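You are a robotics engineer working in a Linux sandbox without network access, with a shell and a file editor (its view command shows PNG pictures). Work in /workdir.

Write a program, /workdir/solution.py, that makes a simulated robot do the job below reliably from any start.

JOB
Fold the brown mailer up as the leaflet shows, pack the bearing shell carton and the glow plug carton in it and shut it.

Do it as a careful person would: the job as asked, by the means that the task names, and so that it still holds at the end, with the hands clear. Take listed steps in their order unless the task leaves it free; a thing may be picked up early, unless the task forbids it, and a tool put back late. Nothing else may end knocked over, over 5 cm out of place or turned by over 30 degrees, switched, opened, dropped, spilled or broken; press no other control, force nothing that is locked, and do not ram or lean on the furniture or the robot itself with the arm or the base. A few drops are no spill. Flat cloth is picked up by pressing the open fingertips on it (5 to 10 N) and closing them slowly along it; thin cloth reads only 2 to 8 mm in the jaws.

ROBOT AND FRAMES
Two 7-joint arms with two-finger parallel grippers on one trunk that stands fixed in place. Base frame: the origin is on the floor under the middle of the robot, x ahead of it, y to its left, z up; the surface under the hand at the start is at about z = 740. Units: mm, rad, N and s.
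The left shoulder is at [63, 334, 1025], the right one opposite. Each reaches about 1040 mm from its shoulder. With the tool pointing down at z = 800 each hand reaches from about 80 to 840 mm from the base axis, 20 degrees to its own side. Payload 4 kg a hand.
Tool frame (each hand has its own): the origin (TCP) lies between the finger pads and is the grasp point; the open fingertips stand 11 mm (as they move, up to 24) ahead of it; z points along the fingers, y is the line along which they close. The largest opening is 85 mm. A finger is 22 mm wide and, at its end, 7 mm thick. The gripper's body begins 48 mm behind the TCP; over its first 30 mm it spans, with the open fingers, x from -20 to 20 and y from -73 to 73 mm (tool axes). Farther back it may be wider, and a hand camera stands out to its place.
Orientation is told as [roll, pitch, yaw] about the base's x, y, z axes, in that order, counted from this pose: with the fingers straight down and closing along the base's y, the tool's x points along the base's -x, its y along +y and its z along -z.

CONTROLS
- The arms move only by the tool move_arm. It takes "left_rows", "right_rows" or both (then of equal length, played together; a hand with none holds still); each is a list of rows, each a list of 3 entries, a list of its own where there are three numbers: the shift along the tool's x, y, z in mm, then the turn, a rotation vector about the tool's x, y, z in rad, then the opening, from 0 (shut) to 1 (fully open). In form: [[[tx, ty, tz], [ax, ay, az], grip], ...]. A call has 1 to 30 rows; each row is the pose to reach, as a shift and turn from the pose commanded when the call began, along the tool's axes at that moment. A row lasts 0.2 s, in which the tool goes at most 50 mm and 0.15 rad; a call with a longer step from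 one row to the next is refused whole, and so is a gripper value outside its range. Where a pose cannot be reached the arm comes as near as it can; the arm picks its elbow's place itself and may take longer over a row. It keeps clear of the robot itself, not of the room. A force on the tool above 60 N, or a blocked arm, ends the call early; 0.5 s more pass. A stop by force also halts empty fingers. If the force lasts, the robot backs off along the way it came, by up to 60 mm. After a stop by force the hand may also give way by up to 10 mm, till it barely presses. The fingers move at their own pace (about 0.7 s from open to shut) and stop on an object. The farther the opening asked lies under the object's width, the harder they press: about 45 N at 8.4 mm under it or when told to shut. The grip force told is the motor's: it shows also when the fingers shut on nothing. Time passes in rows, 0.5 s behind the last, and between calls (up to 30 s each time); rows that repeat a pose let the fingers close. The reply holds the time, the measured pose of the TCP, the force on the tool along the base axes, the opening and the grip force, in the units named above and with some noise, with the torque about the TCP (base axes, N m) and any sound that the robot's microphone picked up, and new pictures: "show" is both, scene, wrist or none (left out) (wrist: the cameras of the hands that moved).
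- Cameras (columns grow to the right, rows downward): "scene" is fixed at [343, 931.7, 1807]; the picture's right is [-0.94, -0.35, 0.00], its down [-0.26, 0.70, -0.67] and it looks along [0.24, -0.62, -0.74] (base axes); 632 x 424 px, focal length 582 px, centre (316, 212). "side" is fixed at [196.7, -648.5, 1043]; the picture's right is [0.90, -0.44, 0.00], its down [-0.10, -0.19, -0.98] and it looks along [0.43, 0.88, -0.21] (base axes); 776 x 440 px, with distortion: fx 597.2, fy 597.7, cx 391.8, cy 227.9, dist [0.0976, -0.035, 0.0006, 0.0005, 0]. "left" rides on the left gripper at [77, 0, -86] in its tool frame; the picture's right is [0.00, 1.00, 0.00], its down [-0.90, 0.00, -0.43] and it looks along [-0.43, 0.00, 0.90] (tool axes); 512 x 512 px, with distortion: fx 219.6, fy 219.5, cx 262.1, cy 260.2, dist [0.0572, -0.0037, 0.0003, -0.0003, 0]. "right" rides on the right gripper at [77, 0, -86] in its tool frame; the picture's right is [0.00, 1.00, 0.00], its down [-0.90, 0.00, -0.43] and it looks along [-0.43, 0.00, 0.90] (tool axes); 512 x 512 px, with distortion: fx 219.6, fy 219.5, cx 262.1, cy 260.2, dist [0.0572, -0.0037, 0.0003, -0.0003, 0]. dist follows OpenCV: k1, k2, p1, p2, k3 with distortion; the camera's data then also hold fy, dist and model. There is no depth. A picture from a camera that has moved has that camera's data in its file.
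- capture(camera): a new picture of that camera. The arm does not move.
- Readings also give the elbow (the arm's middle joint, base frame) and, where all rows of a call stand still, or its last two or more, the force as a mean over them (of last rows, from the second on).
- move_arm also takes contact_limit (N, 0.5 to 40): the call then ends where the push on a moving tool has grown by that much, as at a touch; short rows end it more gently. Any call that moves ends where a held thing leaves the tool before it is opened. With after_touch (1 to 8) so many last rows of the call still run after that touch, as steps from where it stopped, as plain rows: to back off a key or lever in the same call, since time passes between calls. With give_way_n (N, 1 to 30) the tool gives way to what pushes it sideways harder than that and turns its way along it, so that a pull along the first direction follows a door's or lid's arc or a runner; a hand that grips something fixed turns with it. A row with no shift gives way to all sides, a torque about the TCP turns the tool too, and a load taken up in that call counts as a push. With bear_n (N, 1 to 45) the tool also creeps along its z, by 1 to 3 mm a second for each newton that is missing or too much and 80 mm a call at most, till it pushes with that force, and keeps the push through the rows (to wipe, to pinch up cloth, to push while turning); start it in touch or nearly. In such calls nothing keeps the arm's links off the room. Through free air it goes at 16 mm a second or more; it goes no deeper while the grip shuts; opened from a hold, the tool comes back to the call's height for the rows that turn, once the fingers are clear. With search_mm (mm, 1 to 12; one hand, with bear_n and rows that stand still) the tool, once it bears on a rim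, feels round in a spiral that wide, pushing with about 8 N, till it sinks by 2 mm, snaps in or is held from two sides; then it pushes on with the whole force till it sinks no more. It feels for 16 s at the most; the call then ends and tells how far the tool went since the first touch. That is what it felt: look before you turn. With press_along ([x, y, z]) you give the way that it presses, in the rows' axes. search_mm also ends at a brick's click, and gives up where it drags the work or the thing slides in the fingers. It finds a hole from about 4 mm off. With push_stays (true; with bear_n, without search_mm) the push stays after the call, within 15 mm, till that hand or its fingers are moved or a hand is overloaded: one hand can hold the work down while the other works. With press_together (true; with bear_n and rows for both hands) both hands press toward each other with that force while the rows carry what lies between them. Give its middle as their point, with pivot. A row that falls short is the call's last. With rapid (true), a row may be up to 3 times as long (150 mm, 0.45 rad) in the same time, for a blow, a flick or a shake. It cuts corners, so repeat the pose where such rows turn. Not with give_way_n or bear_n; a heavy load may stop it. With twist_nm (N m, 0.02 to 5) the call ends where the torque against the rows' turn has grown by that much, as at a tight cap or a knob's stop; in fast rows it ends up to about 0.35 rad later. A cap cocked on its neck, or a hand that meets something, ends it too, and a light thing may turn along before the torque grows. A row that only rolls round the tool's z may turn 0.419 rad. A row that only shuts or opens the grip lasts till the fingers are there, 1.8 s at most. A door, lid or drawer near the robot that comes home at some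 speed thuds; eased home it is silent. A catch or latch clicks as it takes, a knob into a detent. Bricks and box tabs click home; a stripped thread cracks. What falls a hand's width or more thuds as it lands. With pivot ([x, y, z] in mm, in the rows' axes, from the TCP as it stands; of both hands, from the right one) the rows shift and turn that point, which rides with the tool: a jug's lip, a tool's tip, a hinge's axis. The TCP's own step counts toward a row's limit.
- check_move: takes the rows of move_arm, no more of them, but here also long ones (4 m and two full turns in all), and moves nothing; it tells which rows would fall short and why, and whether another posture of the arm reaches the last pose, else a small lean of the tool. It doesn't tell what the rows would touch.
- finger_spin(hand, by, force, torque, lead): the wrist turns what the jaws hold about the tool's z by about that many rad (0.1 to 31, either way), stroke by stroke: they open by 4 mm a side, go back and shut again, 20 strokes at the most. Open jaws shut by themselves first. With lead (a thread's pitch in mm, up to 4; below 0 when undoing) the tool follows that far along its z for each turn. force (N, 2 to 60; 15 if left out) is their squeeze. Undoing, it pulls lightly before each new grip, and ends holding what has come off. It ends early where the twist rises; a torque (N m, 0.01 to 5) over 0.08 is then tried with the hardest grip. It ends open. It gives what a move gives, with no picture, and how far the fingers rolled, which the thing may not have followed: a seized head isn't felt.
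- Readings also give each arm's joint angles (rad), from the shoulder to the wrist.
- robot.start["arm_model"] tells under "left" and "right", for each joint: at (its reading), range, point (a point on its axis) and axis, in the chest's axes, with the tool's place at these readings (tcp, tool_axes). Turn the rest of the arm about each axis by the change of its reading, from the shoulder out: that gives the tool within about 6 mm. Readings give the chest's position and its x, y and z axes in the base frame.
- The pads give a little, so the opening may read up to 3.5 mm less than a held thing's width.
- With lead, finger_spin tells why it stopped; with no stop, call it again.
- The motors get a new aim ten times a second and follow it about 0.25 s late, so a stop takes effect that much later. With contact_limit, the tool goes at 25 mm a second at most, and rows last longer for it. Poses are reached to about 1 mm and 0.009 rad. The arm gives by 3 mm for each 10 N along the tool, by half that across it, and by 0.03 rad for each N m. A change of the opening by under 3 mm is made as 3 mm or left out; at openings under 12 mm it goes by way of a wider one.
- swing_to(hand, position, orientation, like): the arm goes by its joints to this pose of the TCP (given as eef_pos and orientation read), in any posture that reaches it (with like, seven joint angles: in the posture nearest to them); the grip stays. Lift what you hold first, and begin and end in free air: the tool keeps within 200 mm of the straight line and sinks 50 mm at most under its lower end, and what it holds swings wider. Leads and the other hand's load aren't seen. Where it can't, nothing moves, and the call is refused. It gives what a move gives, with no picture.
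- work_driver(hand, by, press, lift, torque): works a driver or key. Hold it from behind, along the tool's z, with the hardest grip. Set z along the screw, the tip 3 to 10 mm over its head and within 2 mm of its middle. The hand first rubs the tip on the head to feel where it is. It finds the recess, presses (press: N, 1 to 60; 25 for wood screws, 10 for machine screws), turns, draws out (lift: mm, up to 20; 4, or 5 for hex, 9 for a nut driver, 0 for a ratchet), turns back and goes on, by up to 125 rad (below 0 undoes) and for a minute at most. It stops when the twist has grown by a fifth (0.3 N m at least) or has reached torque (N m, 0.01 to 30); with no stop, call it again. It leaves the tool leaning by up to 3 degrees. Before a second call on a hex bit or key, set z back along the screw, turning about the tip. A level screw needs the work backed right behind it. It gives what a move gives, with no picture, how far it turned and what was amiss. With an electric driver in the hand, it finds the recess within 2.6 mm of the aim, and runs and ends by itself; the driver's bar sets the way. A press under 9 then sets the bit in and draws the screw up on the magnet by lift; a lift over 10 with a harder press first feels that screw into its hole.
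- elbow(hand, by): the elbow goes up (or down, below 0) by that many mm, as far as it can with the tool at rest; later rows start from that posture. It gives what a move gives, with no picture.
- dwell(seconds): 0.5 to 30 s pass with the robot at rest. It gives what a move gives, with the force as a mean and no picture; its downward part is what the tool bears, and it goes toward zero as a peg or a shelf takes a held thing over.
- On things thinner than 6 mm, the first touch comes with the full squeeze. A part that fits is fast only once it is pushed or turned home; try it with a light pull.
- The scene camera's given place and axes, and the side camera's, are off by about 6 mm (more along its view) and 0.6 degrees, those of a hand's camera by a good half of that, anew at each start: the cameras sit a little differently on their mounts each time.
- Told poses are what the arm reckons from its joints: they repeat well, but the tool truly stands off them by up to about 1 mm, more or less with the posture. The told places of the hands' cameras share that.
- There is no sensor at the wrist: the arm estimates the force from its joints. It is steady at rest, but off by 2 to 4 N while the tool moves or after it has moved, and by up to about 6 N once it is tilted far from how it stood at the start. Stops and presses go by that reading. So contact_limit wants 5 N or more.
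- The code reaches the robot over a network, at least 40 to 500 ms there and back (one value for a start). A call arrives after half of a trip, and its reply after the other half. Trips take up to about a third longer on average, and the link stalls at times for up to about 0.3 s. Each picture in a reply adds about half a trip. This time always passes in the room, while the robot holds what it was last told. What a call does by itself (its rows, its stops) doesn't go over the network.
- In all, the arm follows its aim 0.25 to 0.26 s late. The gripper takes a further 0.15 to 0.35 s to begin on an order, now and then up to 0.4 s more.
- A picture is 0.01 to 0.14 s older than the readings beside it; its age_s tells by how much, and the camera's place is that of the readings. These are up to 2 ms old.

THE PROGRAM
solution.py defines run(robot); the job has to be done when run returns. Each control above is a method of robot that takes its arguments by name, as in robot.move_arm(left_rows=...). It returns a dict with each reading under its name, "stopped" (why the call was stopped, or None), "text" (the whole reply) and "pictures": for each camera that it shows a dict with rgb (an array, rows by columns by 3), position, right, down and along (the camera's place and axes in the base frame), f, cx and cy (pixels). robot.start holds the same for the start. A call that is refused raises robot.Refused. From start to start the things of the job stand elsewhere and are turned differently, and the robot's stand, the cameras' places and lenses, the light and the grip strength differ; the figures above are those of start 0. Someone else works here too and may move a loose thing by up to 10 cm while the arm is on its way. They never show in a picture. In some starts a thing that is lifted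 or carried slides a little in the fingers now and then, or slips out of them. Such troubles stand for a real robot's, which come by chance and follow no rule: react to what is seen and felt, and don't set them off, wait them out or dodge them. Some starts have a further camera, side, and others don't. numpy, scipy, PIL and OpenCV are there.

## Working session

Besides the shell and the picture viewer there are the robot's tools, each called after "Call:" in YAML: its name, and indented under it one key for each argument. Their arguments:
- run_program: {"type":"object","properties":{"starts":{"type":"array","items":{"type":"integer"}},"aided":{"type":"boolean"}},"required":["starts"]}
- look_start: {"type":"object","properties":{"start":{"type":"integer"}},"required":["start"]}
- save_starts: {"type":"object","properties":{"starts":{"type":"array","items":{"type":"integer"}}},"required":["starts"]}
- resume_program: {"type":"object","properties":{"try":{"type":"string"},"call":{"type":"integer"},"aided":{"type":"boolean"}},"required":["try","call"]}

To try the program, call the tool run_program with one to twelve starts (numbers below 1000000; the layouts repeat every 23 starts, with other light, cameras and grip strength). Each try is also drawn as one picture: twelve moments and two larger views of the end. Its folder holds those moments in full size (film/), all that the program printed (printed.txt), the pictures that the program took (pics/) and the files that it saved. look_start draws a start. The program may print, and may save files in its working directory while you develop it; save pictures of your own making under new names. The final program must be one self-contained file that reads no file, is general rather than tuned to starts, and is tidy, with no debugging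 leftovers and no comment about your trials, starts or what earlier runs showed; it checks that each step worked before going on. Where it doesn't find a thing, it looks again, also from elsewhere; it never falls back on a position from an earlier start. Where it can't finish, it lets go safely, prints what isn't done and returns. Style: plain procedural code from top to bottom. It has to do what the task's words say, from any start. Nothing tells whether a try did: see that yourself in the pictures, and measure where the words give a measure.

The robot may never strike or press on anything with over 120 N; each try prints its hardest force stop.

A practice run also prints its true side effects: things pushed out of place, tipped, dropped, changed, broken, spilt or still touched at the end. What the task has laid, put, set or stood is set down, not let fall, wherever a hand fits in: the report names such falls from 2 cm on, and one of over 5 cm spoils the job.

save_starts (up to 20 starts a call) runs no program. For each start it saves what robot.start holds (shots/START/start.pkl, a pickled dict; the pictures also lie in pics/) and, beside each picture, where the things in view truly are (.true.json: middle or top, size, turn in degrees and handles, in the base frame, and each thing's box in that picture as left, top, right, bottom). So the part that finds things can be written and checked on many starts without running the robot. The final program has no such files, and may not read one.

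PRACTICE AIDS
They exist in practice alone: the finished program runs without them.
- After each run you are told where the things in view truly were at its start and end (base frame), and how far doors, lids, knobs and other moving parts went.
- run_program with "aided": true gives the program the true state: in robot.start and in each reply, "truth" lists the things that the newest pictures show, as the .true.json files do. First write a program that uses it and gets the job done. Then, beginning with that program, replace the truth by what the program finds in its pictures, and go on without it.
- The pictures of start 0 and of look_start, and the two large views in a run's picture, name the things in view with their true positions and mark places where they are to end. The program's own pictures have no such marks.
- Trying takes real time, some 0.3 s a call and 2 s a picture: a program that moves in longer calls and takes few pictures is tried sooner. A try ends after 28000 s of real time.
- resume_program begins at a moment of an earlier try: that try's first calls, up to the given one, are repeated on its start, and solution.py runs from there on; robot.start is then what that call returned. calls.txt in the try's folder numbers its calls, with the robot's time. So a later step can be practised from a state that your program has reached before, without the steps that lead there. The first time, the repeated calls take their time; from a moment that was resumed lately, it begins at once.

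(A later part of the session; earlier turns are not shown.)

```bash
cd /workdir && sed -n 980,1452p solution.py
```

```text
    """One hand pins the base; the other lifts the wall and bends it so far that it springs back upright."""
    def pinning(s):
        return [shifted(on_base(s), [-50, 0, 110]), shifted(on_base(s), 40 * UP), on_base(s)]

    def lifting(s, aside):
        start = before_front_wall(s, -72 - 68 * cosd(angle), 0)
        return [shifted(start, 160 * UP), start, *front_sweep(s, aside)]

    def leeway(way):
        pin = rank_postures(HAND[-way[0]], pinning(way[0]))[0]
        return min(pin[0], rank_postures(HAND[way[0]], lifting(*way), pin[2])[0][0])

    angle = max(0, state['angles']['front'])
    s, aside = max(((-1, 0), (1, 0), (-1, 18), (1, 18)), key=leeway)
    hand, other = HAND[s], HAND[-s]
    take_posture(other, pinning(s))
    move_freely(other, pinning(s)[1:2])
    press(other, on_base(s), 40, -11 * EX)
    take_posture(hand, lifting(s, aside))
    check_place(hand)
    state['expected'] = {'front': 83}
    if angle < 55:
        lift_front_edge(s, angle)
    else:
        move_freely(hand, [before_front_wall(s, -125, 56)])
    sweep = front_sweep(s, aside)
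    move_freely(hand, sweep, step=8)
    wait(6)
    move(hand, [*sweep[-2:2:-1], before_front_wall(s, -100, 50, 0, aside)], step=10)
    go_to_rest(hand, 150 * UP)
    go_to_rest(other, 25 * UP, [-20, 0, 100])
    look_at_mailer()


def wing_grasp(back, lid, bend=25.0, sink=0.0):
    """Left fingers shut on the left wing, with back wall and lid at these slopes and the wing bent in."""
    wing = cosd(bend) * EY + sind(bend) * slope(lid + 90)
    point = np.array([64, 92, 1.5 - sink]) + 68 * slope(back) + 62 * slope(lid) + 12 * wing
    return tips(point, -(sind(10) * slope(lid) + cosd(10) * wing), slope(lid))


def leading_over(back, lid=None):
    if lid is None:
        lid = np.interp(back, [0, 30, 90, 110], [0, 42, 105, 114]) + max(0, back - 140) * 0.3
    return wing_grasp(back, lid, np.interp(back, [45, 100], [25, 0]), np.interp(back, [100, 145], [0, 7]))


def fold_back_wall():
    """The right hand tips the blank up, the left takes the lid by its wing and leads the wall over."""
    hold_at(-1, flat_place())
    back, lid = state['angles']['back'], lid_slope()
    tip = np.interp(68 * sind(back) + 62 * sind(lid), [10, 45], [11, 0])
    hold = leaning(state['hold'], -2)
    hold_to(tipped(hold, 1, tip))
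    grasp = tipped(leading_over(back, lid), 1, tip, 125)
    beside = (*shifted(grasp, along([5, 60, 20]))[:2], 0.6)
    slopes = np.linspace(max(30, back + 10), 154, 31)
    take_posture('left', [shifted(beside, along([-40, 0, 100])), beside, grasp, *map(leading_over, slopes[::3])])
    move_freely('left', [beside])
    state['expected'] = {'back': 77, 'lid': 1, ('wing', 1): -4, ('back ear', 1): -12, ('back ear', -1): -12}
    move_freely('left', [grasp], 0.6, step=12)
    set_grip('left', 0)
    check_pinch('left', 'the wing')
    parts = np.linspace(0, 1, 16)[1:]
    play_hands({'right': [tipped(hold, 1, tip * (1 - k)) for k in parts],
                'left': [tipped(leading_over(back + (slopes[0] - back) * k, lid + (slopes[0] + 12 - lid) * k),
                                1, tip * (1 - k), 125) for k in parts]}, loaded=True)
    play_hands({'right': [leaning(hold, np.interp(back, [90, 125], [0, -16])) for back in slopes[1:]],
                'left': [leading_over(back) for back in slopes[1:]]}, loaded=True)
    check_pinch('left', 'the wing')
    wait(6)
    move('left', [wing_grasp(125, 112, 0), wing_grasp(100, 112, -12), wing_grasp(86, 112, -22)],
         loaded=True, step=8, swing=0.06)
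    wait(3)
    move('left', [wing_grasp(86, 86, -4)], loaded=True, step=8, swing=0.06)
    hold_to(state['hold'])
    let_go(1)
    look_at_mailer()


def behind_ear(end, s, angle):
    """Shut fingers against the outside of an ear that is bent that far; end is 1 at the back and -1 at the front."""
    ear = np.array([-end * sind(angle), s * cosd(angle), 0])
    outward = np.array([end * cosd(angle), s * sind(angle), 0])
    lean, height, out = (np.interp(angle, [60, 140], [0, -0.36]), 24, 46) if end > 0 else (0.04, 42, 43)
    fingers = -unit([lean, s * 0.62, 0.76])
    half = 1.5 + np.abs(outward @ axes(fingers, s * EY)) @ [11, 7, 0]
    return tips(np.array([end * 64, s * 99.5, height]) + out * ear + half * outward, fingers, s * EY)


def fold_ear(end, s):
    """Sweep an ear well past its place and hold it there, so that it springs back to about square."""
    hand = HAND[s]
    hold_at(-s, place_for(s, rear=end > 0))
    start = shifted(behind_ear(end, s, 0), along([end * 38, 0, 0]))
    sweep = [behind_ear(end, s, angle) for angle in np.linspace(0, 152 if end > 0 else 146, 12)]
    take_posture(hand, [shifted(start, along([0, s * 100, 130])), start, *sweep])
    state['expected'] = {(EAR[end], s): 83, ('back ear', s): 83}
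    move_freely(hand, [start])
    move_freely(hand, sweep, step=12)
    wait(5)
    move(hand, [behind_ear(end, s, angle) for angle in (125, 100, 80)], step=20)
    go_to_rest(hand, along([0, s * 30, 10]), along([0, s * 90, 120]))
    look_at_mailer()


# ---------------------------------------------------------------- side walls

def on_side(s, Y, z, lean, gap, skin):
    return finger([-10, s * Y, z], [0, -s * sind(lean), -cosd(lean)], -EX, -s * EY, gap, skin)


def rolling_over(s, bend):
    """The inner finger on the inner wall, which is bent that far from upright; the other backs the outer wall."""
    r, top = np.interp(bend, [35, 70, 90, 125, 180], [48, 36, 36, 46, 43]), min(0.75 * bend, 70)
    Y = 103 - 7 * sind(top) - r * sind(bend) + 1.5 * cosd(bend)
    z = 69.5 + 7 * cosd(top) + r * cosd(bend) + 1.5 * sind(bend)
    lean, skin = np.interp(bend, [70, 160], [30, 0]), np.interp(bend, [50, 70], [7, 0])
    gap = (104.5 + np.interp(bend, [55, 110, 160], [14, 3, 0.5]) - Y) / cosd(lean) - skin
    return on_side(s, Y, z, lean, np.interp(bend, [35, 55], [55, gap]), skin)


def astride_side(s, z, grip):
    """Fingers on both faces of a side wall, slanted so that the palm can reach its top."""
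    return tips([20 + min(0, z - 14) / 6, s * 99.5, z], [sind(28), 0, -cosd(28)], -EX, grip)


def roll_side(s):
    """Raise a side and roll it over the ears. A flat one is tipped up first, so that a finger gets under it."""
    hand, flat = HAND[s], not stands(('outer', s), 30)
    rolling = [rolling_over(s, bend) for bend in np.linspace(35, 176, 40)]
    if flat:
        hook = tipped(on_side(s, 225, -26, 55, 0, 7), s, 10)
        rising = [on_side(s, 103 + 122 * cosd(a), 1.5 + 122 * sind(a), np.interp(a, [20, 90], [45, 30]),
                          np.interp(a, [30, 85], [0, 55]), 7) for a in np.linspace(24, 102, 27)] + rolling[:11]
    else:
        hook = on_side(s, 110, 108, 55, 85, 0)
        rising = between(hook, rolling[10:11], 4)
    beside = shifted(hook, along([0, s * 45, 10]))
    take_posture(hand, [shifted(beside, 150 * UP), beside, hook, *rising[::3], *rolling[12::3], astride_side(s, 12, 0)])
    hold_to(tipped(state['hold'], s, 10 * flat))
    move_freely(hand, [beside])
    move_freely(hand, [hook, rising[0]], step=11)
    hold_to(state['hold'])
    for part in (rising + rolling[11:13], rolling[13:26], rolling[26:]):
        insist(hand, part)


def press_side_home(s):
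    """Pinch the wall to bring its tabs over their slots; only then, pinching lightly, press on its top."""
    hand = HAND[s]
    insist(hand, [astride_side(s, 19, 0.28)], step=4, swing=0.04)
    insist(hand, [astride_side(s, 25, 0)], step=0.8)
    set_grip(hand, 0.08)
    insist(hand, [astride_side(s, -8, 0.08)], step=2.5)
    wait(7)
    insist(hand, [astride_side(s, 13, 0.08)], step=5)


def fold_side(s):
    """Roll a side wall over and press on its top till both of its tabs have clicked into the base."""
    hand, wall = HAND[s], [(name, s) for name in ('outer', 'top', 'inner')]
    hold_at(-s, place_for(s))
    stayed_rolled = sum(state['angles'][name] for name in wall) > 240
    state.update(clicks=0, expected={'back': 88, **dict.fromkeys(wall, 90)})
    roll_side(s)
    for _ in range(4):
        press_side_home(s)
        if state['clicks'] >= 2:
            break
    set_grip(hand, 0.3)
    go_to_rest(hand, 75 * UP, along([0, s * 60, 110]))
    state['angles'].update({(ear, s): 90 for ear in EAR.values()})
    look_at_mailer()
    is_rolled = stands(wall[0], 82) and sum(state['angles'][name] for name in wall) > 250
    if is_rolled and (state['clicks'] >= 2 or stayed_rolled):
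        state['angles'].update(dict.fromkeys(wall, 90))
        state['locked'].append(s)


# ---------------------------------------------------------------- the lid

def on_lid(lid, out):
    """The point that far out on the lid's centre line when the lid has that slope."""
    return np.array([64, 0, 1.5]) + 68 * slope(state['angles']['back']) + out * slope(lid)


def flap_grasp(s, angle):
    flap = slope(lid_slope() + angle)
    return tips(on_lid(lid_slope(), 123) + 26 * flap + s * 60 * EY, -(cosd(25) * s * EY + sind(25) * flap), flap)


def crease_flap(s):
    """Take the tuck flap by its side edge and bend it in."""
    hand = HAND[s]
    hold_at(-s, place_for(s))
    bending = [flap_grasp(s, angle) for angle in np.linspace(state['angles']['flap'], 102, 8)]
    beside = (*drawn_back(bending[0], 70)[:2], 0.7)
    take_posture(hand, [shifted(beside, 80 * UP), beside, *bending])
    move_freely(hand, [beside])
    move_freely(hand, bending[:1], 0.7, step=15)
    set_grip(hand, 0)
    check_pinch(hand, 'the flap')
    state['expected'] = {'flap': 58}
    insist(hand, bending, step=10)
    wait(4)
    move(hand, [flap_grasp(s, 80), flap_grasp(s, 60)], loaded=True, step=10)
    let_go(s)
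    look_at_mailer()


def on_wing(s, lid, angle):
    """The front finger on the outside of a wing that is bent that far; the other comes to lie behind the lid."""
    lid += np.interp(angle, [-20, 10, 50, 90], [0, 12, 10, 0])
    inward = slope(lid + 90)
    out, off = 42 * sind(angle) - 1.5 * cosd(angle), 42 * cosd(angle) + 1.5 * sind(angle)
    skin = np.interp(angle, [80, 100], [7, 0])
    gap = np.interp(angle, [20, 80, 105, 140], [20, 50, out + 14, out + 1.5])
    point = on_lid(lid, 55) + s * (91.5 + off + 4.6 * np.interp(angle, [60, 100], [0, 1])) * EY + out * inward
    return finger(point, -(cosd(25) * s * EY + sind(25) * slope(lid)), slope(lid), inward, gap, skin)


def fold_wing(s):
    """Roll a wing over with the open fingers and pinch it toward the lid, so that it springs back to square."""
    hand = HAND[s]
    hold_at(-s, place_for(s, rear=True))
    lid = lid_slope()
    start = shifted(on_wing(s, lid, -20), along([12, 0, 0]))
    rolling = [on_wing(s, lid, angle) for angle in np.linspace(-20, 160, 37)]
    take_posture(hand, [shifted(start, along([0, s * 70, 100])), shifted(start, along([0, s * 40, 0])), *rolling[::6]])
    state['expected'] = {('wing', s): 93}
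    move_freely(hand, [shifted(start, along([0, s * 40, 0])), start], step=20)
    move_freely(hand, rolling[:1], step=8)
    insist(hand, rolling[1:])
    wait(6)
    move(hand, [on_wing(s, lid, angle) for angle in (140, 120, 105, 90)], loaded=True, step=10)
    go_to_rest(hand, along([0, s * 50, 25]), along([0, s * 30, 120]))
    look_at_mailer()


def on_side_wall(s):
    """Two fingertips on the outer edge of a side wall, clear of the lid's way."""
    return tips([0, s * 104.5, 71], [0, -s * sind(20), -cosd(20)], s * EY, 1.0, (-4, 0))


def on_flap(s, lid, flap, down):
    """The front finger on the tuck flap, at most that far down it; the other finger bears on the lid."""
    down = min(down, (50 * sind(lid - 15) - 2) / sind(flap))
    point = on_lid(lid, 123) + down * slope(lid + flap) + 1.5 * slope(lid + flap - 90) - s * 10 * EY
    return finger(point, -slope(105), s * EY, -EX, 50)


def on_shut_lid(s, z):
    """The rear finger on the lid at that height, the other in front of the front wall."""
    return finger([-24, -s * 10, z], -slope(105), s * EY, EX, 50)


def shut_lid(s):
    """One hand holds the mailer down; the other leads the lid by its flap, tucks the flap in and presses."""
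    hand, other = HAND[s], HAND[-s]
    if state['holder'] or moved_by(place_for(s)) > 40:
        hold_at(-s, place_for(s))
        let_go(-s)
        look_at_mailer(-s)
    pin = on_side_wall(-s)
    take_posture(other, [shifted(pin, along([0, -s * 40, 200])), shifted(pin, along([0, -s * 15, 40])), pin])
    move_freely(other, [shifted(pin, along([0, -s * 20, 70]))])
    check_place(other)
    press(other, pin, 30)
    look_at_mailer(s)
    if np.linalg.norm(on_side_wall(-s)[0] - pose_of(other)[0]) > 14:
        raise Trouble('the side wall is not under the fingers')
    lid, bent = lid_slope(), state['angles']['flap']
    stages = [*(lid + max(4, 144 - lid) * np.array([0, 0.4, 0.8, 1])), max(153, lid + 5), max(160, lid + 6)]
    leading = [on_flap(s, a, np.interp(a, stages, [bent, bent + 20, 102, 125, 125, 114]), 33 + (a - lid) / 2)
               for a in np.linspace(lid, stages[-1], 36)]
    take_posture(hand, [shifted(leading[0], 100 * UP), *leading[::7], on_shut_lid(s, 65)])
    state['expected'] = {'lid': 180 - state['angles']['back'], 'flap': 90}
    move_freely(hand, [shifted(leading[0], 20 * UP)])
    move_freely(hand, leading[:1], step=6)
    insist(hand, [*leading, on_shut_lid(s, 94)], step=7)
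    insist(hand, [on_shut_lid(s, 65)], step=3, contact_limit=25)
    wait(4)
    move(hand, [shifted(pose_of(hand), 30 * UP)], step=10)
    go_to_rest(hand, 100 * UP)
    go_to_rest(other, 25 * UP, along([0, -s * 40, 100]))
    look_at_mailer(s)


# ---------------------------------------------------------------- the cartons

def carton_grasp(name, way):
    """Open fingers straight down across a carton; the camera stands over the end that points along way."""
    carton, width = state[name], state[name]['size'][1]
    lengthwise = turn(UP, carton['yaw']) @ EX
    R = axes(-UP, lengthwise * np.sign(lengthwise @ way))
    return np.array([*carton['centre'], state['table'] + 5 + reach_of_tips(width / 85)]), R, (width + 28) / 85


def holds(hand, name):
    return gap_of(hand) > state[name]['size'][1] - 2.6


def release(hand, name):
    set_grip(hand, min(1, (max(gap_of(hand), state[name]['size'][1]) + 10) / 85))


def pick_up(hand, name, way_on):
    """Take a carton with a light grip; way_on gives the poses that follow a grasp. Returns the grasp and these."""
    def leeway(way):
        grasp = carton_grasp(name, way)
        return min(0.25, rank_postures(hand, [shifted(grasp, 280 * UP), grasp, *way_on(grasp)])[0][0]) - 0.05 * way[0]

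    way = max((turn(UP, state[name]['yaw'] + half) @ EX for half in (0, 180)), key=leeway)
    grasp = carton_grasp(name, way)
    take_posture(hand, [shifted(grasp, 280 * UP), grasp, *way_on(grasp)])
    move_freely(hand, [shifted(grasp, 70 * UP)])
    if not see_carton(name, [take_picture(hand)]) or np.linalg.norm(carton_grasp(name, way)[0] - grasp[0]) > 25:
        raise Trouble('the %s has been moved' % name)
    grasp, state[name]['astray'] = carton_grasp(name, way), True
    move_freely(hand, [shifted(grasp, 30 * UP)])
    move(hand, [grasp], step=10, contact_limit=8)
    if pose_of(hand)[0][2] > grasp[0][2] + 8:
        raise Trouble('the fingers did not get down beside the %s' % name)
    set_grip(hand, (state[name]['size'][1] - 4) / 85)
    if abs(gap_of(hand) - state[name]['size'][1]) > 2.6:
        release(hand, name)
        raise Trouble('the %s is not square in the fingers' % name)
    return [pose[:2] for pose in (grasp, *way_on(grasp))]


def lower(hand, pose):
    """Go down till what is held stands on something. Returns whether that is at the pose or just above it."""
    move(hand, [shifted(pose, -4 * UP)], step=8, contact_limit=6)
    return pose_of(hand)[0][2] < pose[0][2] + 26


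def carry(hand, name, keys, into_mailer):
    """Carry a carton along the keys and set it down at the last; where that fails, take it back to the first."""
    passed = []
    try:
        for key in keys[1:-1]:
            move_freely(hand, [key], step=25)
            passed.append(key)
            if into_mailer and key is keys[-3]:
                check_place(hand)
        if not holds(hand, name) or not lower(hand, keys[-1]):
            raise Trouble('the %s could not be set down' % name)
    except Trouble:
        if holds(hand, name):
            move(hand, passed[::-1] or keys[:1], step=25)
            lower(hand, keys[0])
        raise
    finally:
        state[name]['centre'] = pose_of(hand)[0][:2]
        release(hand, name)
    move(hand, [shifted(pose_of(hand), 85 * UP)], step=25)
    move(hand, [shifted(pose_of(hand), along([-20, 0, 50]))])
    see_carton(name, [take_picture(hand)])
    go_to_rest(hand, along([-20, 0, 130]))


def is_aside(name):
    y = state[name]['centre'][1]
    return len(state['locked']) == 2 or abs(y) > abs(state['spots'][1 if y > 0 else -1][1]) - 35


def set_aside(name):
    """Clear the room in which the blank is folded."""
    def way_on(grasp):
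        end = np.array([*state['spots'][s], grasp[0][2]]), grasp[1]
        return [shifted(grasp, 15 * UP), shifted(end, 15 * UP), end]

    s = 1 if state[name]['centre'][1] > to_base([0, 0, 0])[1] else -1
    carry(HAND[s], name, pick_up(HAND[s], name, way_on), False)


def in_mailer(name):
    return to_mailer(np.array([*state[name]['centre'], state['table']]))


def lies_inside(name):
    """Whether a carton lies in the mailer, clear of where the flap and the wings go in."""
    X, Y, _ = in_mailer(name)
    half = np.abs(state['mailer'][1].T @ turn(UP, state[name]['yaw'])) @ state[name]['size'] / 2
    return -59 + half[0] < X < 72 - half[0] and abs(Y) < 87 - half[1]


def pack(name):
    """Carry a carton low over the table, round the upright lid and in from the side."""
    def way_on(grasp):
        Y = CARTONS[name]['Y']
        Y *= -1 if any(in_mailer(other)[1] * Y > 0 for other in state['packed']) else 1
        inside = tips([3, Y, 8], -UP, -EX, state[name]['size'][1] / 85)[:2]
        way_in = [shifted(inside, along([-15, 0, 80])), shifted(inside, 75 * UP), inside]
        X, out, z = to_mailer(grasp[0]) + [0, 0, 15]
        if abs(out) < 110:
            return [shifted(grasp, 83 * UP), *way_in]
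        out, high, R = s * max(s * out, 270), to_mailer(inside[0])[2] + 80, inside[1]
        return [shifted(grasp, 15 * UP), (to_base([X, out, z]), grasp[1]), (to_base([-15, out, z]), grasp[1]),
                (to_base([-15, s * 270, z]), R), (to_base([-15, s * 190, high]), R), *way_in]

    if not lies_inside(name):
        place = work_place(410, 0, 0)
        if state['holder'] or (moved_by(place) > 60 and abs(in_mailer(name)[1]) > 270):
            hold_at(state['holder'] or -1, place)
            let_go(state['holder'])
            look_at_mailer()
        s = 1 if in_mailer(name)[1] > 0 else -1
        carry(HAND[s], name, pick_up(HAND[s], name, way_on), True)
        if state[name].get('astray'):
            look_for_carton(name)
    if lies_inside(name):
        state['packed'].append(name)


# ---------------------------------------------------------------- the job

def withdraw():
    """Let go of the card and take both hands away, the holding one last."""
    for s in (-1, 1) if state['holder'] > 0 else (1, -1):
        hand = HAND[s]
        if s == state['holder'] and pinches(hand):
            insist(hand, [state['hold']], step=6, swing=0.03)
        if pose_of(hand)[0][2] < state['table'] + 330:
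            set_grip(hand, max(0.4, state[hand + ' grip']))
            go_to_rest(hand, -70 * pose_of(hand)[1][:, 2], 130 * UP)
    state['holder'] = 0


def steps():
    """The job in its order: what is to be done, whether it is, and the function and arguments that do it."""
    return [('find the blank and the cartons', state['surveyed'], survey),
            *[('set the %s aside' % name, state['surveyed'] and is_aside(name), set_aside, name) for name in CARTONS],
            ('fold the front wall up', stands('front', 68), fold_front_wall),
            ('fold the back wall up', stands('back', 66), fold_back_wall),
            *[('fold the %s %s in' % (HAND[s], EAR[end]), stands((EAR[end], s), 69), fold_ear, end, s)
              for s in (1, -1) for end in (1, -1)],
            *[('lock the %s side wall' % HAND[s], s in state['locked'], fold_side, s) for s in (-1, 1)],
            *[('pack the ' + name, name in state['packed'], pack, name) for name in CARTONS],
            *[('fold the %s lid wing in' % HAND[s], stands(('wing', s), 83), fold_wing, s) for s in (-1, 1)],
            ('bend the tuck flap', stands('flap', 42), crease_flap, 1),
            ('shut the lid', lid_slope() > 173, shut_lid, 1)]


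def run(robot):
    """Keep doing the first step that the last look shows to be undone, each at most four times."""
    state.clear()
    state.update(robot=robot, last=robot.start, table=740.0, surveyed=False, holder=0, locked=[], packed=[],
                 angles=dict.fromkeys(HINGES, 0.0), expected={})
    for hand in SIDE:
        state.update({hand + ' grip': 1.0, hand + ' aim': pose_of(hand)})
    tried, troubles = [], 0
    while troubles < 4:
        try:
            if troubles and state['surveyed']:
                look_at_mailer()
            for name in CARTONS:
                if state['surveyed'] and state[name].get('astray'):
                    look_for_carton(name)
            troubles, left = 0, [step for step in steps() if not step[1]]
            if not left or tried.count(left[0][0]) == 4:
                break
            what, _, action, *arguments = left[0]
            tried.append(what)
            action(*arguments)
        except (Trouble, robot.Refused) as trouble:
            print('Trouble:', trouble)
            troubles += 1
            withdraw()
    withdraw()
    left = [step[0] for step in steps() if not step[1]]
    print('Not done: ' + ', '.join(left) if left else 'The mailer is folded, packed and shut.')
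```

Call:
run_program:
  starts: [230,231,232,233,234,235,236,237,242,243,244,248]
  aided: false

```text
start 230: the program ran to its end; ended at 1413 s after 507 calls; force stops 0; side effects: none; picture: runs/061_start230/film.png
truly, at the start (base frame, mm): brown mailer middle [534.0, 149.0, 741.0], turned -102.0 degrees; bearing shell carton middle [566.0, -200.0, 750.0], turned -178.0 degrees; brown mailer inside top [538.0, 148.0, 743.0], turned -102.0 degrees; glow plug carton middle [678.0, 431.0, 751.0], turned 149.0 degrees; brown mailer right inner wall middle [490.0, -58.0, 741.0], turned to 0.0 degrees (shut 90.0, open 0.0); brown mailer right wall top middle [498.0, -22.0, 741.0], turned to 0.0 degrees (shut 90.0, open 0.0); brown mailer right outer wall middle [505.0, 15.0, 741.0], turned to 0.0 degrees (shut 90.0, open 0.0); brown mailer right front ear middle [413.0, 43.0, 741.0], turned to -0.0 degrees (shut 90.0, open 0.0); brown mailer left inner wall middle [577.0, 356.0, 741.0], turned to 0.0 degrees (shut 90.0, open 0.0); brown mailer left wall top middle [570.0, 320.0, 741.0], turned to 0.0 degrees (shut 90.0, open 0.0); brown mailer right back ear middle [602.0, 3.0, 741.0], turned to 0.0 degrees (shut 90.0, open 0.0); brown mailer left outer wall middle [562.0, 284.0, 741.0], turned to 0.0 degrees (shut 90.0, open 0.0); brown mailer left front ear middle [465.0, 295.0, 741.0], turned to -0.0 degrees (shut 90.0, open 0.0); brown mailer front wall middle [438.0, 169.0, 741.0], turned to 0.0 degrees (shut 90.0, open 0.0); brown mailer left back ear middle [655.0, 255.0, 741.0], turned to 0.0 degrees (shut 90.0, open 0.0); brown mailer right lid wing middle [701.0, -6.0, 741.0], turned to 0.0 degrees (shut 90.0, open 0.0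)
truly, at the end (base frame, mm): brown mailer middle [473.0, -24.0, 741.0], turned -104.0 degrees; bearing shell carton middle [471.0, -54.0, 753.0], turned 166.0 degrees; brown mailer inside top [477.0, -25.0, 743.0], turned -104.0 degrees; glow plug carton middle [489.0, 18.0, 754.0], turned 166.0 degrees; brown mailer right wall top middle [449.0, -121.0, 809.0], turned to 91.1 degrees (shut 90.0, open 0.0); brown mailer right lid wing middle [452.0, -111.0, 782.0], turned to 93.7 degrees (shut 90.0, open 0.0); brown mailer right outer wall middle [448.0, -124.0, 776.0], turned to 89.6 degrees (shut 90.0, open 0.0); brown mailer right inner wall middle [450.0, -117.0, 776.0], turned to 88.3 degrees (shut 90.0, open 0.0); brown mailer right front ear middle [415.0, -112.0, 775.0], turned to 89.6 degrees (shut 90.0, open 0.0); brown mailer right back ear middle [483.0, -129.0, 774.0], turned to 89.6 degrees (shut 90.0, open 0.0); brown mailer lid middle [474.0, -24.0, 807.0], turned to 91.0 degrees (shut 90.0, open 0.0); brown mailer left wall top middle [497.0, 74.0, 809.0], turned to 92.8 degrees (shut 90.0, open 0.0); brown mailer front wall middle [411.0, -8.0, 775.0], turned to 89.3 degrees (shut 90.0, open 0.0); brown mailer back wall middle [535.0, -39.0, 776.0], turned to 91.1 degrees (shut 90.0, open 0.0); brown mailer tuck flap middle [414.0, -9.0, 774.0], turned to 88.6 degrees (shut 90.0, open 0.0); brown mailer left front ear middle [463.0, 82.0, 775.0], turned to 89.6 degrees (shut 90.0, open 0.0)
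truly, parts that move: brown mailer right inner wall turns from 90 (shut) to 0 (open) degrees: 0 at the start, 0 to 121.7 on the way, 88.3 at the end; brown mailer right wall top turns from 90 (shut) to 0 (open) degrees: 0 at the start, 0 to 92.8 on the way, 91.1 at the end; brown mailer right outer wall turns from 90 (shut) to 0 (open) degrees: 0 at the start, -0.3 to 90.4 on the way, 89.6 at the end; brown mailer right front ear turns from 90 (shut) to 0 (open) degrees: -0 at the start, -9.9 to 139.9 on the way, 89.6 at the end; brown mailer left inner wall turns from 90 (shut) to 0 (open) degrees: 0 at the start, 0 to 108.5 on the way, 86.6 at the end; brown mailer left wall top turns from 90 (shut) to 0 (open) degrees: 0 at the start, 0 to 99.7 on the way, 92.8 at the end; brown mailer right back ear turns from 90 (shut) to 0 (open) degrees: 0 at the start, -10.8 to 146.1 on the way, 89.6 at the end; brown mailer left outer wall turns from 90 (shut) to 0 (open) degrees: 0 at the start, 0 to 90.4 on the way, 89.6 at the end
Trouble: the left hand was stopped on its way
The mailer is folded, packed and shut.

start 231: the program ran to its end; ended at 1162 s after 484 calls; force stops 0; side effects: none; picture: runs/061_start231/film.png
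truly, at the start (base frame, mm): brown mailer middle [387.0, 31.0, 741.0], turned -65.0 degrees; bearing shell carton middle [319.0, -261.0, 750.0], turned -154.0 degrees; brown mailer inside top [391.0, 32.0, 743.0], turned -65.0 degrees; glow plug carton middle [509.0, 471.0, 751.0], turned -15.0 degrees; brown mailer right inner wall middle [478.0, -161.0, 741.0], turned to 0.0 degrees (shut 90.0, open 0.0); brown mailer right wall top middle [462.0, -127.0, 741.0], turned to 0.0 degrees (shut 90.0, open 0.0); brown mailer left lid wing middle [513.0, 221.0, 741.0], turned to 0.0 degrees (shut 90.0, open 0.0); brown mailer right outer wall middle [446.0, -94.0, 741.0], turned to 0.0 degrees (shut 90.0, open 0.0); brown mailer right back ear middle [530.0, -44.0, 741.0], turned to 0.0 degrees (shut 90.0, open 0.0); brown mailer left back ear middle [419.0, 188.0, 741.0], turned to 0.0 degrees (shut 90.0, open 0.0); brown mailer lid middle [563.0, 114.0, 741.0], turned to -0.0 degrees (shut 90.0, open 0.0); brown mailer right front ear middle [355.0, -127.0, 741.0], turned to -0.0 degrees (shut 90.0, open 0.0); brown mailer right lid wing middle [614.0, 8.0, 741.0], turned to 0.0 degrees (shut 90.0, open 0.0); brown mailer back wall middle [476.0, 73.0, 741.0], turned to -0.0 degrees (shut 90.0, open 0.0); brown mailer tuck flap middle [647.0, 154.0, 741.0], turned to -0.0 degrees (shut 90.0, open 0.0); brown mailer left outer wall middle [328.0, 155.0, 741.0], turned to 0.0 degrees (shut 90.0, open 0.0)
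truly, at the end (base frame, mm): brown mailer middle [411.0, -26.0, 741.0], turned -104.0 degrees; bearing shell carton middle [410.0, -54.0, 753.0], turned 166.0 degrees; brown mailer inside top [415.0, -27.0, 743.0], turned -104.0 degrees; glow plug carton middle [428.0, 20.0, 754.0], turned -13.0 degrees; brown mailer right wall top middle [387.0, -123.0, 810.0], turned to 89.0 degrees (shut 90.0, open 0.0); brown mailer right lid wing middle [390.0, -114.0, 782.0], turned to 94.4 degrees (shut 90.0, open 0.0); brown mailer right back ear middle [421.0, -131.0, 774.0], turned to 89.6 degrees (shut 90.0, open 0.0); brown mailer right outer wall middle [386.0, -127.0, 776.0], turned to 89.6 degrees (shut 90.0, open 0.0); brown mailer right inner wall middle [388.0, -120.0, 776.0], turned to 90.4 degrees (shut 90.0, open 0.0); brown mailer lid middle [411.0, -26.0, 807.0], turned to 91.0 degrees (shut 90.0, open 0.0); brown mailer left wall top middle [435.0, 71.0, 809.0], turned to 92.7 degrees (shut 90.0, open 0.0); brown mailer right front ear middle [353.0, -115.0, 775.0], turned to 89.6 degrees (shut 90.0, open 0.0); brown mailer back wall middle [473.0, -41.0, 776.0], turned to 91.0 degrees (shut 90.0, open 0.0); brown mailer left lid wing middle [433.0, 62.0, 782.0], turned to 92.3 degrees (shut 90.0, open 0.0); brown mailer left front ear middle [400.0, 80.0, 775.0], turned to 89.6 degrees (shut 90.0, open 0.0); brown mailer left outer wall middle [436.0, 75.0, 776.0], turned to 89.6 degrees (shut 90.0, open 0.0)
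truly, parts that move: brown mailer right inner wall turns from 90 (shut) to 0 (open) degrees: 0 at the start, 0 to 120.7 on the way, 90.4 at the end; brown mailer right wall top turns from 90 (shut) to 0 (open) degrees: 0 at the start, 0 to 91.2 on the way, 89 at the end; brown mailer left lid wing turns from 90 (shut) to 0 (open) degrees: 0 at the start, -21.2 to 158.7 on the way, 92.3 at the end; brown mailer right outer wall turns from 90 (shut) to 0 (open) degrees: 0 at the start, -0.4 to 90.4 on the way, 89.6 at the end; brown mailer right back ear turns from 90 (shut) to 0 (open) degrees: 0 at the start, -10.6 to 146.8 on the way, 89.6 at the end; brown mailer left back ear turns from 90 (shut) to 0 (open) degrees: 0 at the start, -26.5 to 146 on the way, 89.6 at the end; brown mailer lid turns from 90 (shut) to 0 (open) degrees: -0 at the start, -28.2 to 91.1 on the way, 91 at the end; brown mailer right front ear turns from 90 (shut) to 0 (open) degrees: -0 at the start, -27.9 to 140.6 on the way, 89.6 at the end
The mailer is folded, packed and shut.

start 232: the program ran to its end; ended at 1337 s after 527 calls; force stops 0; side effects: none; picture: runs/061_start232/film.png
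truly, at the start (base frame, mm): brown mailer middle [544.0, 88.0, 741.0], turned -119.0 degrees; bearing shell carton middle [482.0, -281.0, 750.0], turned -147.0 degrees; brown mailer inside top [547.0, 86.0, 743.0], turned -119.0 degrees; glow plug carton middle [452.0, 353.0, 751.0], turned -159.0 degrees; brown mailer left front ear middle [521.0, 247.0, 741.0], turned to -0.0 degrees (shut 90.0, open 0.0); brown mailer right inner wall middle [441.0, -97.0, 741.0], turned to 0.0 degrees (shut 90.0, open 0.0); brown mailer right wall top middle [459.0, -65.0, 741.0], turned to 0.0 degrees (shut 90.0, open 0.0); brown mailer right outer wall middle [477.0, -33.0, 741.0], turned to 0.0 degrees (shut 90.0, open 0.0); brown mailer right back ear middle [566.0, -72.0, 741.0], turned to 0.0 degrees (shut 90.0, open 0.0); brown mailer front wall middle [458.0, 135.0, 741.0], turned to 0.0 degrees (shut 90.0, open 0.0); brown mailer right front ear middle [397.0, 22.0, 741.0], turned to -0.0 degrees (shut 90.0, open 0.0); brown mailer left outer wall middle [610.0, 208.0, 741.0], turned to 0.0 degrees (shut 90.0, open 0.0); brown mailer left wall top middle [628.0, 241.0, 741.0], turned to 0.0 degrees (shut 90.0, open 0.0); brown mailer left inner wall middle [646.0, 273.0, 741.0], turned to 0.0 degrees (shut 90.0, open 0.0); brown mailer right lid wing middle [658.0, -109.0, 741.0], turned to 0.0 degrees (shut 90.0, open 0.0); brown mailer back wall middle [630.0, 40.0, 741.0], turned to -0.0 degrees (shut 90.0, open 0.0)
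truly, at the end (base frame, mm): brown mailer middle [429.0, -27.0, 741.0], turned -104.0 degrees; bearing shell carton middle [428.0, -55.0, 753.0], turned 166.0 degrees; brown mailer inside top [433.0, -27.0, 743.0], turned -104.0 degrees; glow plug carton middle [446.0, 18.0, 754.0], turned 166.0 degrees; brown mailer right wall top middle [405.0, -124.0, 810.0], turned to 89.6 degrees (shut 90.0, open 0.0); brown mailer right lid wing middle [408.0, -115.0, 782.0], turned to 92.7 degrees (shut 90.0, open 0.0); brown mailer right outer wall middle [404.0, -127.0, 776.0], turned to 89.6 degrees (shut 90.0, open 0.0); brown mailer right back ear middle [439.0, -132.0, 774.0], turned to 89.6 degrees (shut 90.0, open 0.0); brown mailer right inner wall middle [406.0, -120.0, 776.0], turned to 89.8 degrees (shut 90.0, open 0.0); brown mailer lid middle [429.0, -27.0, 807.0], turned to 91.1 degrees (shut 90.0, open 0.0); brown mailer left wall top middle [453.0, 71.0, 809.0], turned to 92.8 degrees (shut 90.0, open 0.0); brown mailer right front ear middle [370.0, -115.0, 775.0], turned to 89.6 degrees (shut 90.0, open 0.0); brown mailer back wall middle [490.0, -42.0, 776.0], turned to 91.0 degrees (shut 90.0, open 0.0); brown mailer left lid wing middle [451.0, 61.0, 782.0], turned to 94.2 degrees (shut 90.0, open 0.0); brown mailer left front ear middle [418.0, 79.0, 775.0], turned to 89.6 degrees (shut 90.0, open 0.0); brown mailer left outer wall middle [453.0, 74.0, 776.0], turned to 89.6 degrees (shut 90.0, open 0.0)
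truly, parts that move: brown mailer left front ear turns from 90 (shut) to 0 (open) degrees: -0 at the start, -26.7 to 142.9 on the way, 89.6 at the end; brown mailer right inner wall turns from 90 (shut) to 0 (open) degrees: 0 at the start, 0 to 120.8 on the way, 89.8 at the end; brown mailer right wall top turns from 90 (shut) to 0 (open) degrees: 0 at the start, 0 to 91.2 on the way, 89.6 at the end; brown mailer right outer wall turns from 90 (shut) to 0 (open) degrees: 0 at the start, 0 to 90.4 on the way, 89.6 at the end; brown mailer right back ear turns from 90 (shut) to 0 (open) degrees: 0 at the start, -12.1 to 145.8 on the way, 89.6 at the end; brown mailer front wall turns from 90 (shut) to 0 (open) degrees: 0 at the start, 0 to 146.1 on the way, 89.3 at the end; brown mailer right front ear turns from 90 (shut) to 0 (open) degrees: -0 at the start, -26.7 to 142.6 on the way, 89.6 at the end; brown mailer left outer wall turns from 90 (shut) to 0 (open) degrees: 0 at the start, -0.6 to 90.4 on the way, 89.6 at the end
Trouble: the glow plug carton is not square in the fingers
The mailer is folded, packed and shut.

start 233: the program ran to its end; ended at 1221 s after 502 calls; force stops 0; side effects: none; picture: runs/061_start233/film.png
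truly, at the start (base frame, mm): brown mailer middle [572.0, 106.0, 741.0], turned -60.0 degrees; bearing shell carton middle [605.0, -296.0, 750.0], turned -143.0 degrees; brown mailer inside top [575.0, 108.0, 743.0], turned -60.0 degrees; glow plug carton middle [546.0, 415.0, 751.0], turned 64.0 degrees; brown mailer left inner wall middle [467.0, 290.0, 741.0], turned to 0.0 degrees (shut 90.0, open 0.0); brown mailer left wall top middle [485.0, 258.0, 741.0], turned to 0.0 degrees (shut 90.0, open 0.0); brown mailer left outer wall middle [504.0, 226.0, 741.0], turned to 0.0 degrees (shut 90.0, open 0.0); brown mailer left front ear middle [424.0, 170.0, 741.0], turned to -0.0 degrees (shut 90.0, open 0.0); brown mailer left back ear middle [592.0, 266.0, 741.0], turned to 0.0 degrees (shut 90.0, open 0.0); brown mailer right front ear middle [552.0, -54.0, 741.0], turned to -0.0 degrees (shut 90.0, open 0.0); brown mailer left lid wing middle [683.0, 305.0, 741.0], turned to 0.0 degrees (shut 90.0, open 0.0); brown mailer front wall middle [487.0, 58.0, 741.0], turned to 0.0 degrees (shut 90.0, open 0.0); brown mailer back wall middle [657.0, 155.0, 741.0], turned to -0.0 degrees (shut 90.0, open 0.0); brown mailer right outer wall middle [640.0, -13.0, 741.0], turned to 0.0 degrees (shut 90.0, open 0.0); brown mailer right wall top middle [659.0, -46.0, 741.0], turned to 0.0 degrees (shut 90.0, open 0.0); brown mailer right inner wall middle [677.0, -78.0, 741.0], turned to 0.0 degrees (shut 90.0, open 0.0)
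truly, at the end (base frame, mm): brown mailer middle [472.0, -24.0, 741.0], turned -104.0 degrees; bearing shell carton middle [471.0, -55.0, 753.0], turned 166.0 degrees; brown mailer inside top [476.0, -25.0, 743.0], turned -104.0 degrees; glow plug carton middle [489.0, 17.0, 754.0], turned -14.0 degrees; brown mailer right wall top middle [448.0, -122.0, 810.0], turned to 88.1 degrees (shut 90.0, open 0.0); brown mailer right lid wing middle [450.0, -112.0, 782.0], turned to 93.2 degrees (shut 90.0, open 0.0); brown mailer right outer wall middle [447.0, -125.0, 776.0], turned to 89.6 degrees (shut 90.0, open 0.0); brown mailer right inner wall middle [448.0, -118.0, 776.0], turned to 91.3 degrees (shut 90.0, open 0.0); brown mailer right front ear middle [413.0, -113.0, 775.0], turned to 89.6 degrees (shut 90.0, open 0.0); brown mailer right back ear middle [481.0, -130.0, 774.0], turned to 89.6 degrees (shut 90.0, open 0.0); brown mailer lid middle [472.0, -25.0, 807.0], turned to 91.1 degrees (shut 90.0, open 0.0); brown mailer left wall top middle [496.0, 73.0, 809.0], turned to 92.7 degrees (shut 90.0, open 0.0); brown mailer front wall middle [409.0, -9.0, 775.0], turned to 89.3 degrees (shut 90.0, open 0.0); brown mailer tuck flap middle [412.0, -10.0, 774.0], turned to 88.5 degrees (shut 90.0, open 0.0); brown mailer back wall middle [533.0, -40.0, 776.0], turned to 91.0 degrees (shut 90.0, open 0.0); brown mailer left front ear middle [462.0, 81.0, 775.0], turned to 89.6 degrees (shut 90.0, open 0.0)
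truly, parts that move: brown mailer left inner wall turns from 90 (shut) to 0 (open) degrees: 0 at the start, 0 to 107.9 on the way, 86.7 at the end; brown mailer left wall top turns from 90 (shut) to 0 (open) degrees: 0 at the start, 0 to 99.7 on the way, 92.7 at the end; brown mailer left outer wall turns from 90 (shut) to 0 (open) degrees: 0 at the start, 0 to 90.4 on the way, 89.6 at the end; brown mailer left front ear turns from 90 (shut) to 0 (open) degrees: -0 at the start, -24.9 to 144.3 on the way, 89.6 at the end; brown mailer left back ear turns from 90 (shut) to 0 (open) degrees: 0 at the start, -25.8 to 145.2 on the way, 89.6 at the end; brown mailer right front ear turns from 90 (shut) to 0 (open) degrees: -0 at the start, -24.9 to 140.1 on the way, 89.6 at the end; brown mailer left lid wing turns from 90 (shut) to 0 (open) degrees: 0 at the start, -21 to 159.4 on the way, 93.9 at the end; brown mailer front wall turns from 90 (shut) to 0 (open) degrees: 0 at the start, 0 to 145.5 on the way, 89.3 at the end
The mailer is folded, packed and shut.

start 234: the program ran to its end; ended at 1398 s after 507 calls; force stops 0; side effects: none; picture: runs/061_start234/film.png
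truly, at the start (base frame, mm): brown mailer middle [552.0, 109.0, 741.0], turned -57.0 degrees; bearing shell carton middle [495.0, -314.0, 750.0], turned -59.0 degrees; brown mailer inside top [555.0, 112.0, 743.0], turned -57.0 degrees; glow plug carton middle [513.0, 419.0, 751.0], turned 145.0 degrees; brown mailer left inner wall middle [438.0, 288.0, 741.0], turned to 0.0 degrees (shut 90.0, open 0.0); brown mailer left wall top middle [457.0, 257.0, 741.0], turned to 0.0 degrees (shut 90.0, open 0.0); brown mailer left outer wall middle [478.0, 225.0, 741.0], turned to 0.0 degrees (shut 90.0, open 0.0); brown mailer left back ear middle [564.0, 270.0, 741.0], turned to 0.0 degrees (shut 90.0, open 0.0); brown mailer right front ear middle [540.0, -51.0, 741.0], turned to -0.0 degrees (shut 90.0, open 0.0); brown mailer left front ear middle [401.0, 166.0, 741.0], turned to -0.0 degrees (shut 90.0, open 0.0); brown mailer front wall middle [470.0, 57.0, 741.0], turned to 0.0 degrees (shut 90.0, open 0.0); brown mailer left lid wing middle [653.0, 314.0, 741.0], turned to 0.0 degrees (shut 90.0, open 0.0); brown mailer back wall middle [635.0, 162.0, 741.0], turned to -0.0 degrees (shut 90.0, open 0.0); brown mailer right outer wall middle [626.0, -6.0, 741.0], turned to 0.0 degrees (shut 90.0, open 0.0); brown mailer right wall top middle [646.0, -38.0, 741.0], turned to 0.0 degrees (shut 90.0, open 0.0); brown mailer right inner wall middle [666.0, -69.0, 741.0], turned to 0.0 degrees (shut 90.0, open 0.0)
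truly, at the end (base frame, mm): brown mailer middle [428.0, -25.0, 741.0], turned -104.0 degrees; bearing shell carton middle [426.0, -54.0, 753.0], turned -14.0 degrees; brown mailer inside top [432.0, -26.0, 743.0], turned -104.0 degrees; glow plug carton middle [445.0, 21.0, 754.0], turned 166.0 degrees; brown mailer right wall top middle [404.0, -122.0, 810.0], turned to 87.0 degrees (shut 90.0, open 0.0); brown mailer right lid wing middle [407.0, -112.0, 782.0], turned to 93.8 degrees (shut 90.0, open 0.0); brown mailer right outer wall middle [403.0, -125.0, 776.0], turned to 89.6 degrees (shut 90.0, open 0.0); brown mailer right back ear middle [437.0, -130.0, 774.0], turned to 89.6 degrees (shut 90.0, open 0.0); brown mailer right inner wall middle [405.0, -118.0, 776.0], turned to 92.4 degrees (shut 90.0, open 0.0); brown mailer lid middle [429.0, -25.0, 807.0], turned to 91.2 degrees (shut 90.0, open 0.0); brown mailer left wall top middle [453.0, 72.0, 809.0], turned to 92.1 degrees (shut 90.0, open 0.0); brown mailer right front ear middle [369.0, -113.0, 775.0], turned to 89.6 degrees (shut 90.0, open 0.0); brown mailer back wall middle [490.0, -40.0, 776.0], turned to 90.9 degrees (shut 90.0, open 0.0); brown mailer left lid wing middle [450.0, 62.0, 782.0], turned to 96.3 degrees (shut 90.0, open 0.0); brown mailer left front ear middle [418.0, 81.0, 775.0], turned to 89.6 degrees (shut 90.0, open 0.0); brown mailer left outer wall middle [453.0, 76.0, 776.0], turned to 89.6 degrees (shut 90.0, open 0.0)
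truly, parts that move: brown mailer left inner wall turns from 90 (shut) to 0 (open) degrees: 0 at the start, 0 to 108.3 on the way, 87.3 at the end; brown mailer left wall top turns from 90 (shut) to 0 (open) degrees: 0 at the start, 0 to 99.7 on the way, 92.1 at the end; brown mailer left outer wall turns from 90 (shut) to 0 (open) degrees: 0 at the start, 0 to 90.4 on the way, 89.6 at the end; brown mailer left back ear turns from 90 (shut) to 0 (open) degrees: 0 at the start, -26.6 to 149.9 on the way, 89.6 at the end; brown mailer right front ear turns from 90 (shut) to 0 (open) degrees: -0 at the start, -27.9 to 141.5 on the way, 89.6 at the end; brown mailer left front ear turns from 90 (shut) to 0 (open) degrees: -0 at the start, -27.9 to 142.6 on the way, 89.6 at the end; brown mailer front wall turns from 90 (shut) to 0 (open) degrees: 0 at the start, 0 to 147.1 on the way, 89.4 at the end; brown mailer left lid wing turns from 90 (shut) to 0 (open) degrees: 0 at the start, -19.8 to 162.7 on the way, 96.3 at the end
The mailer is folded, packed and shut.

start 235: the program ran to its end; ended at 1254 s after 500 calls; force stops 0; side effects: none; picture: runs/061_start235/film.png
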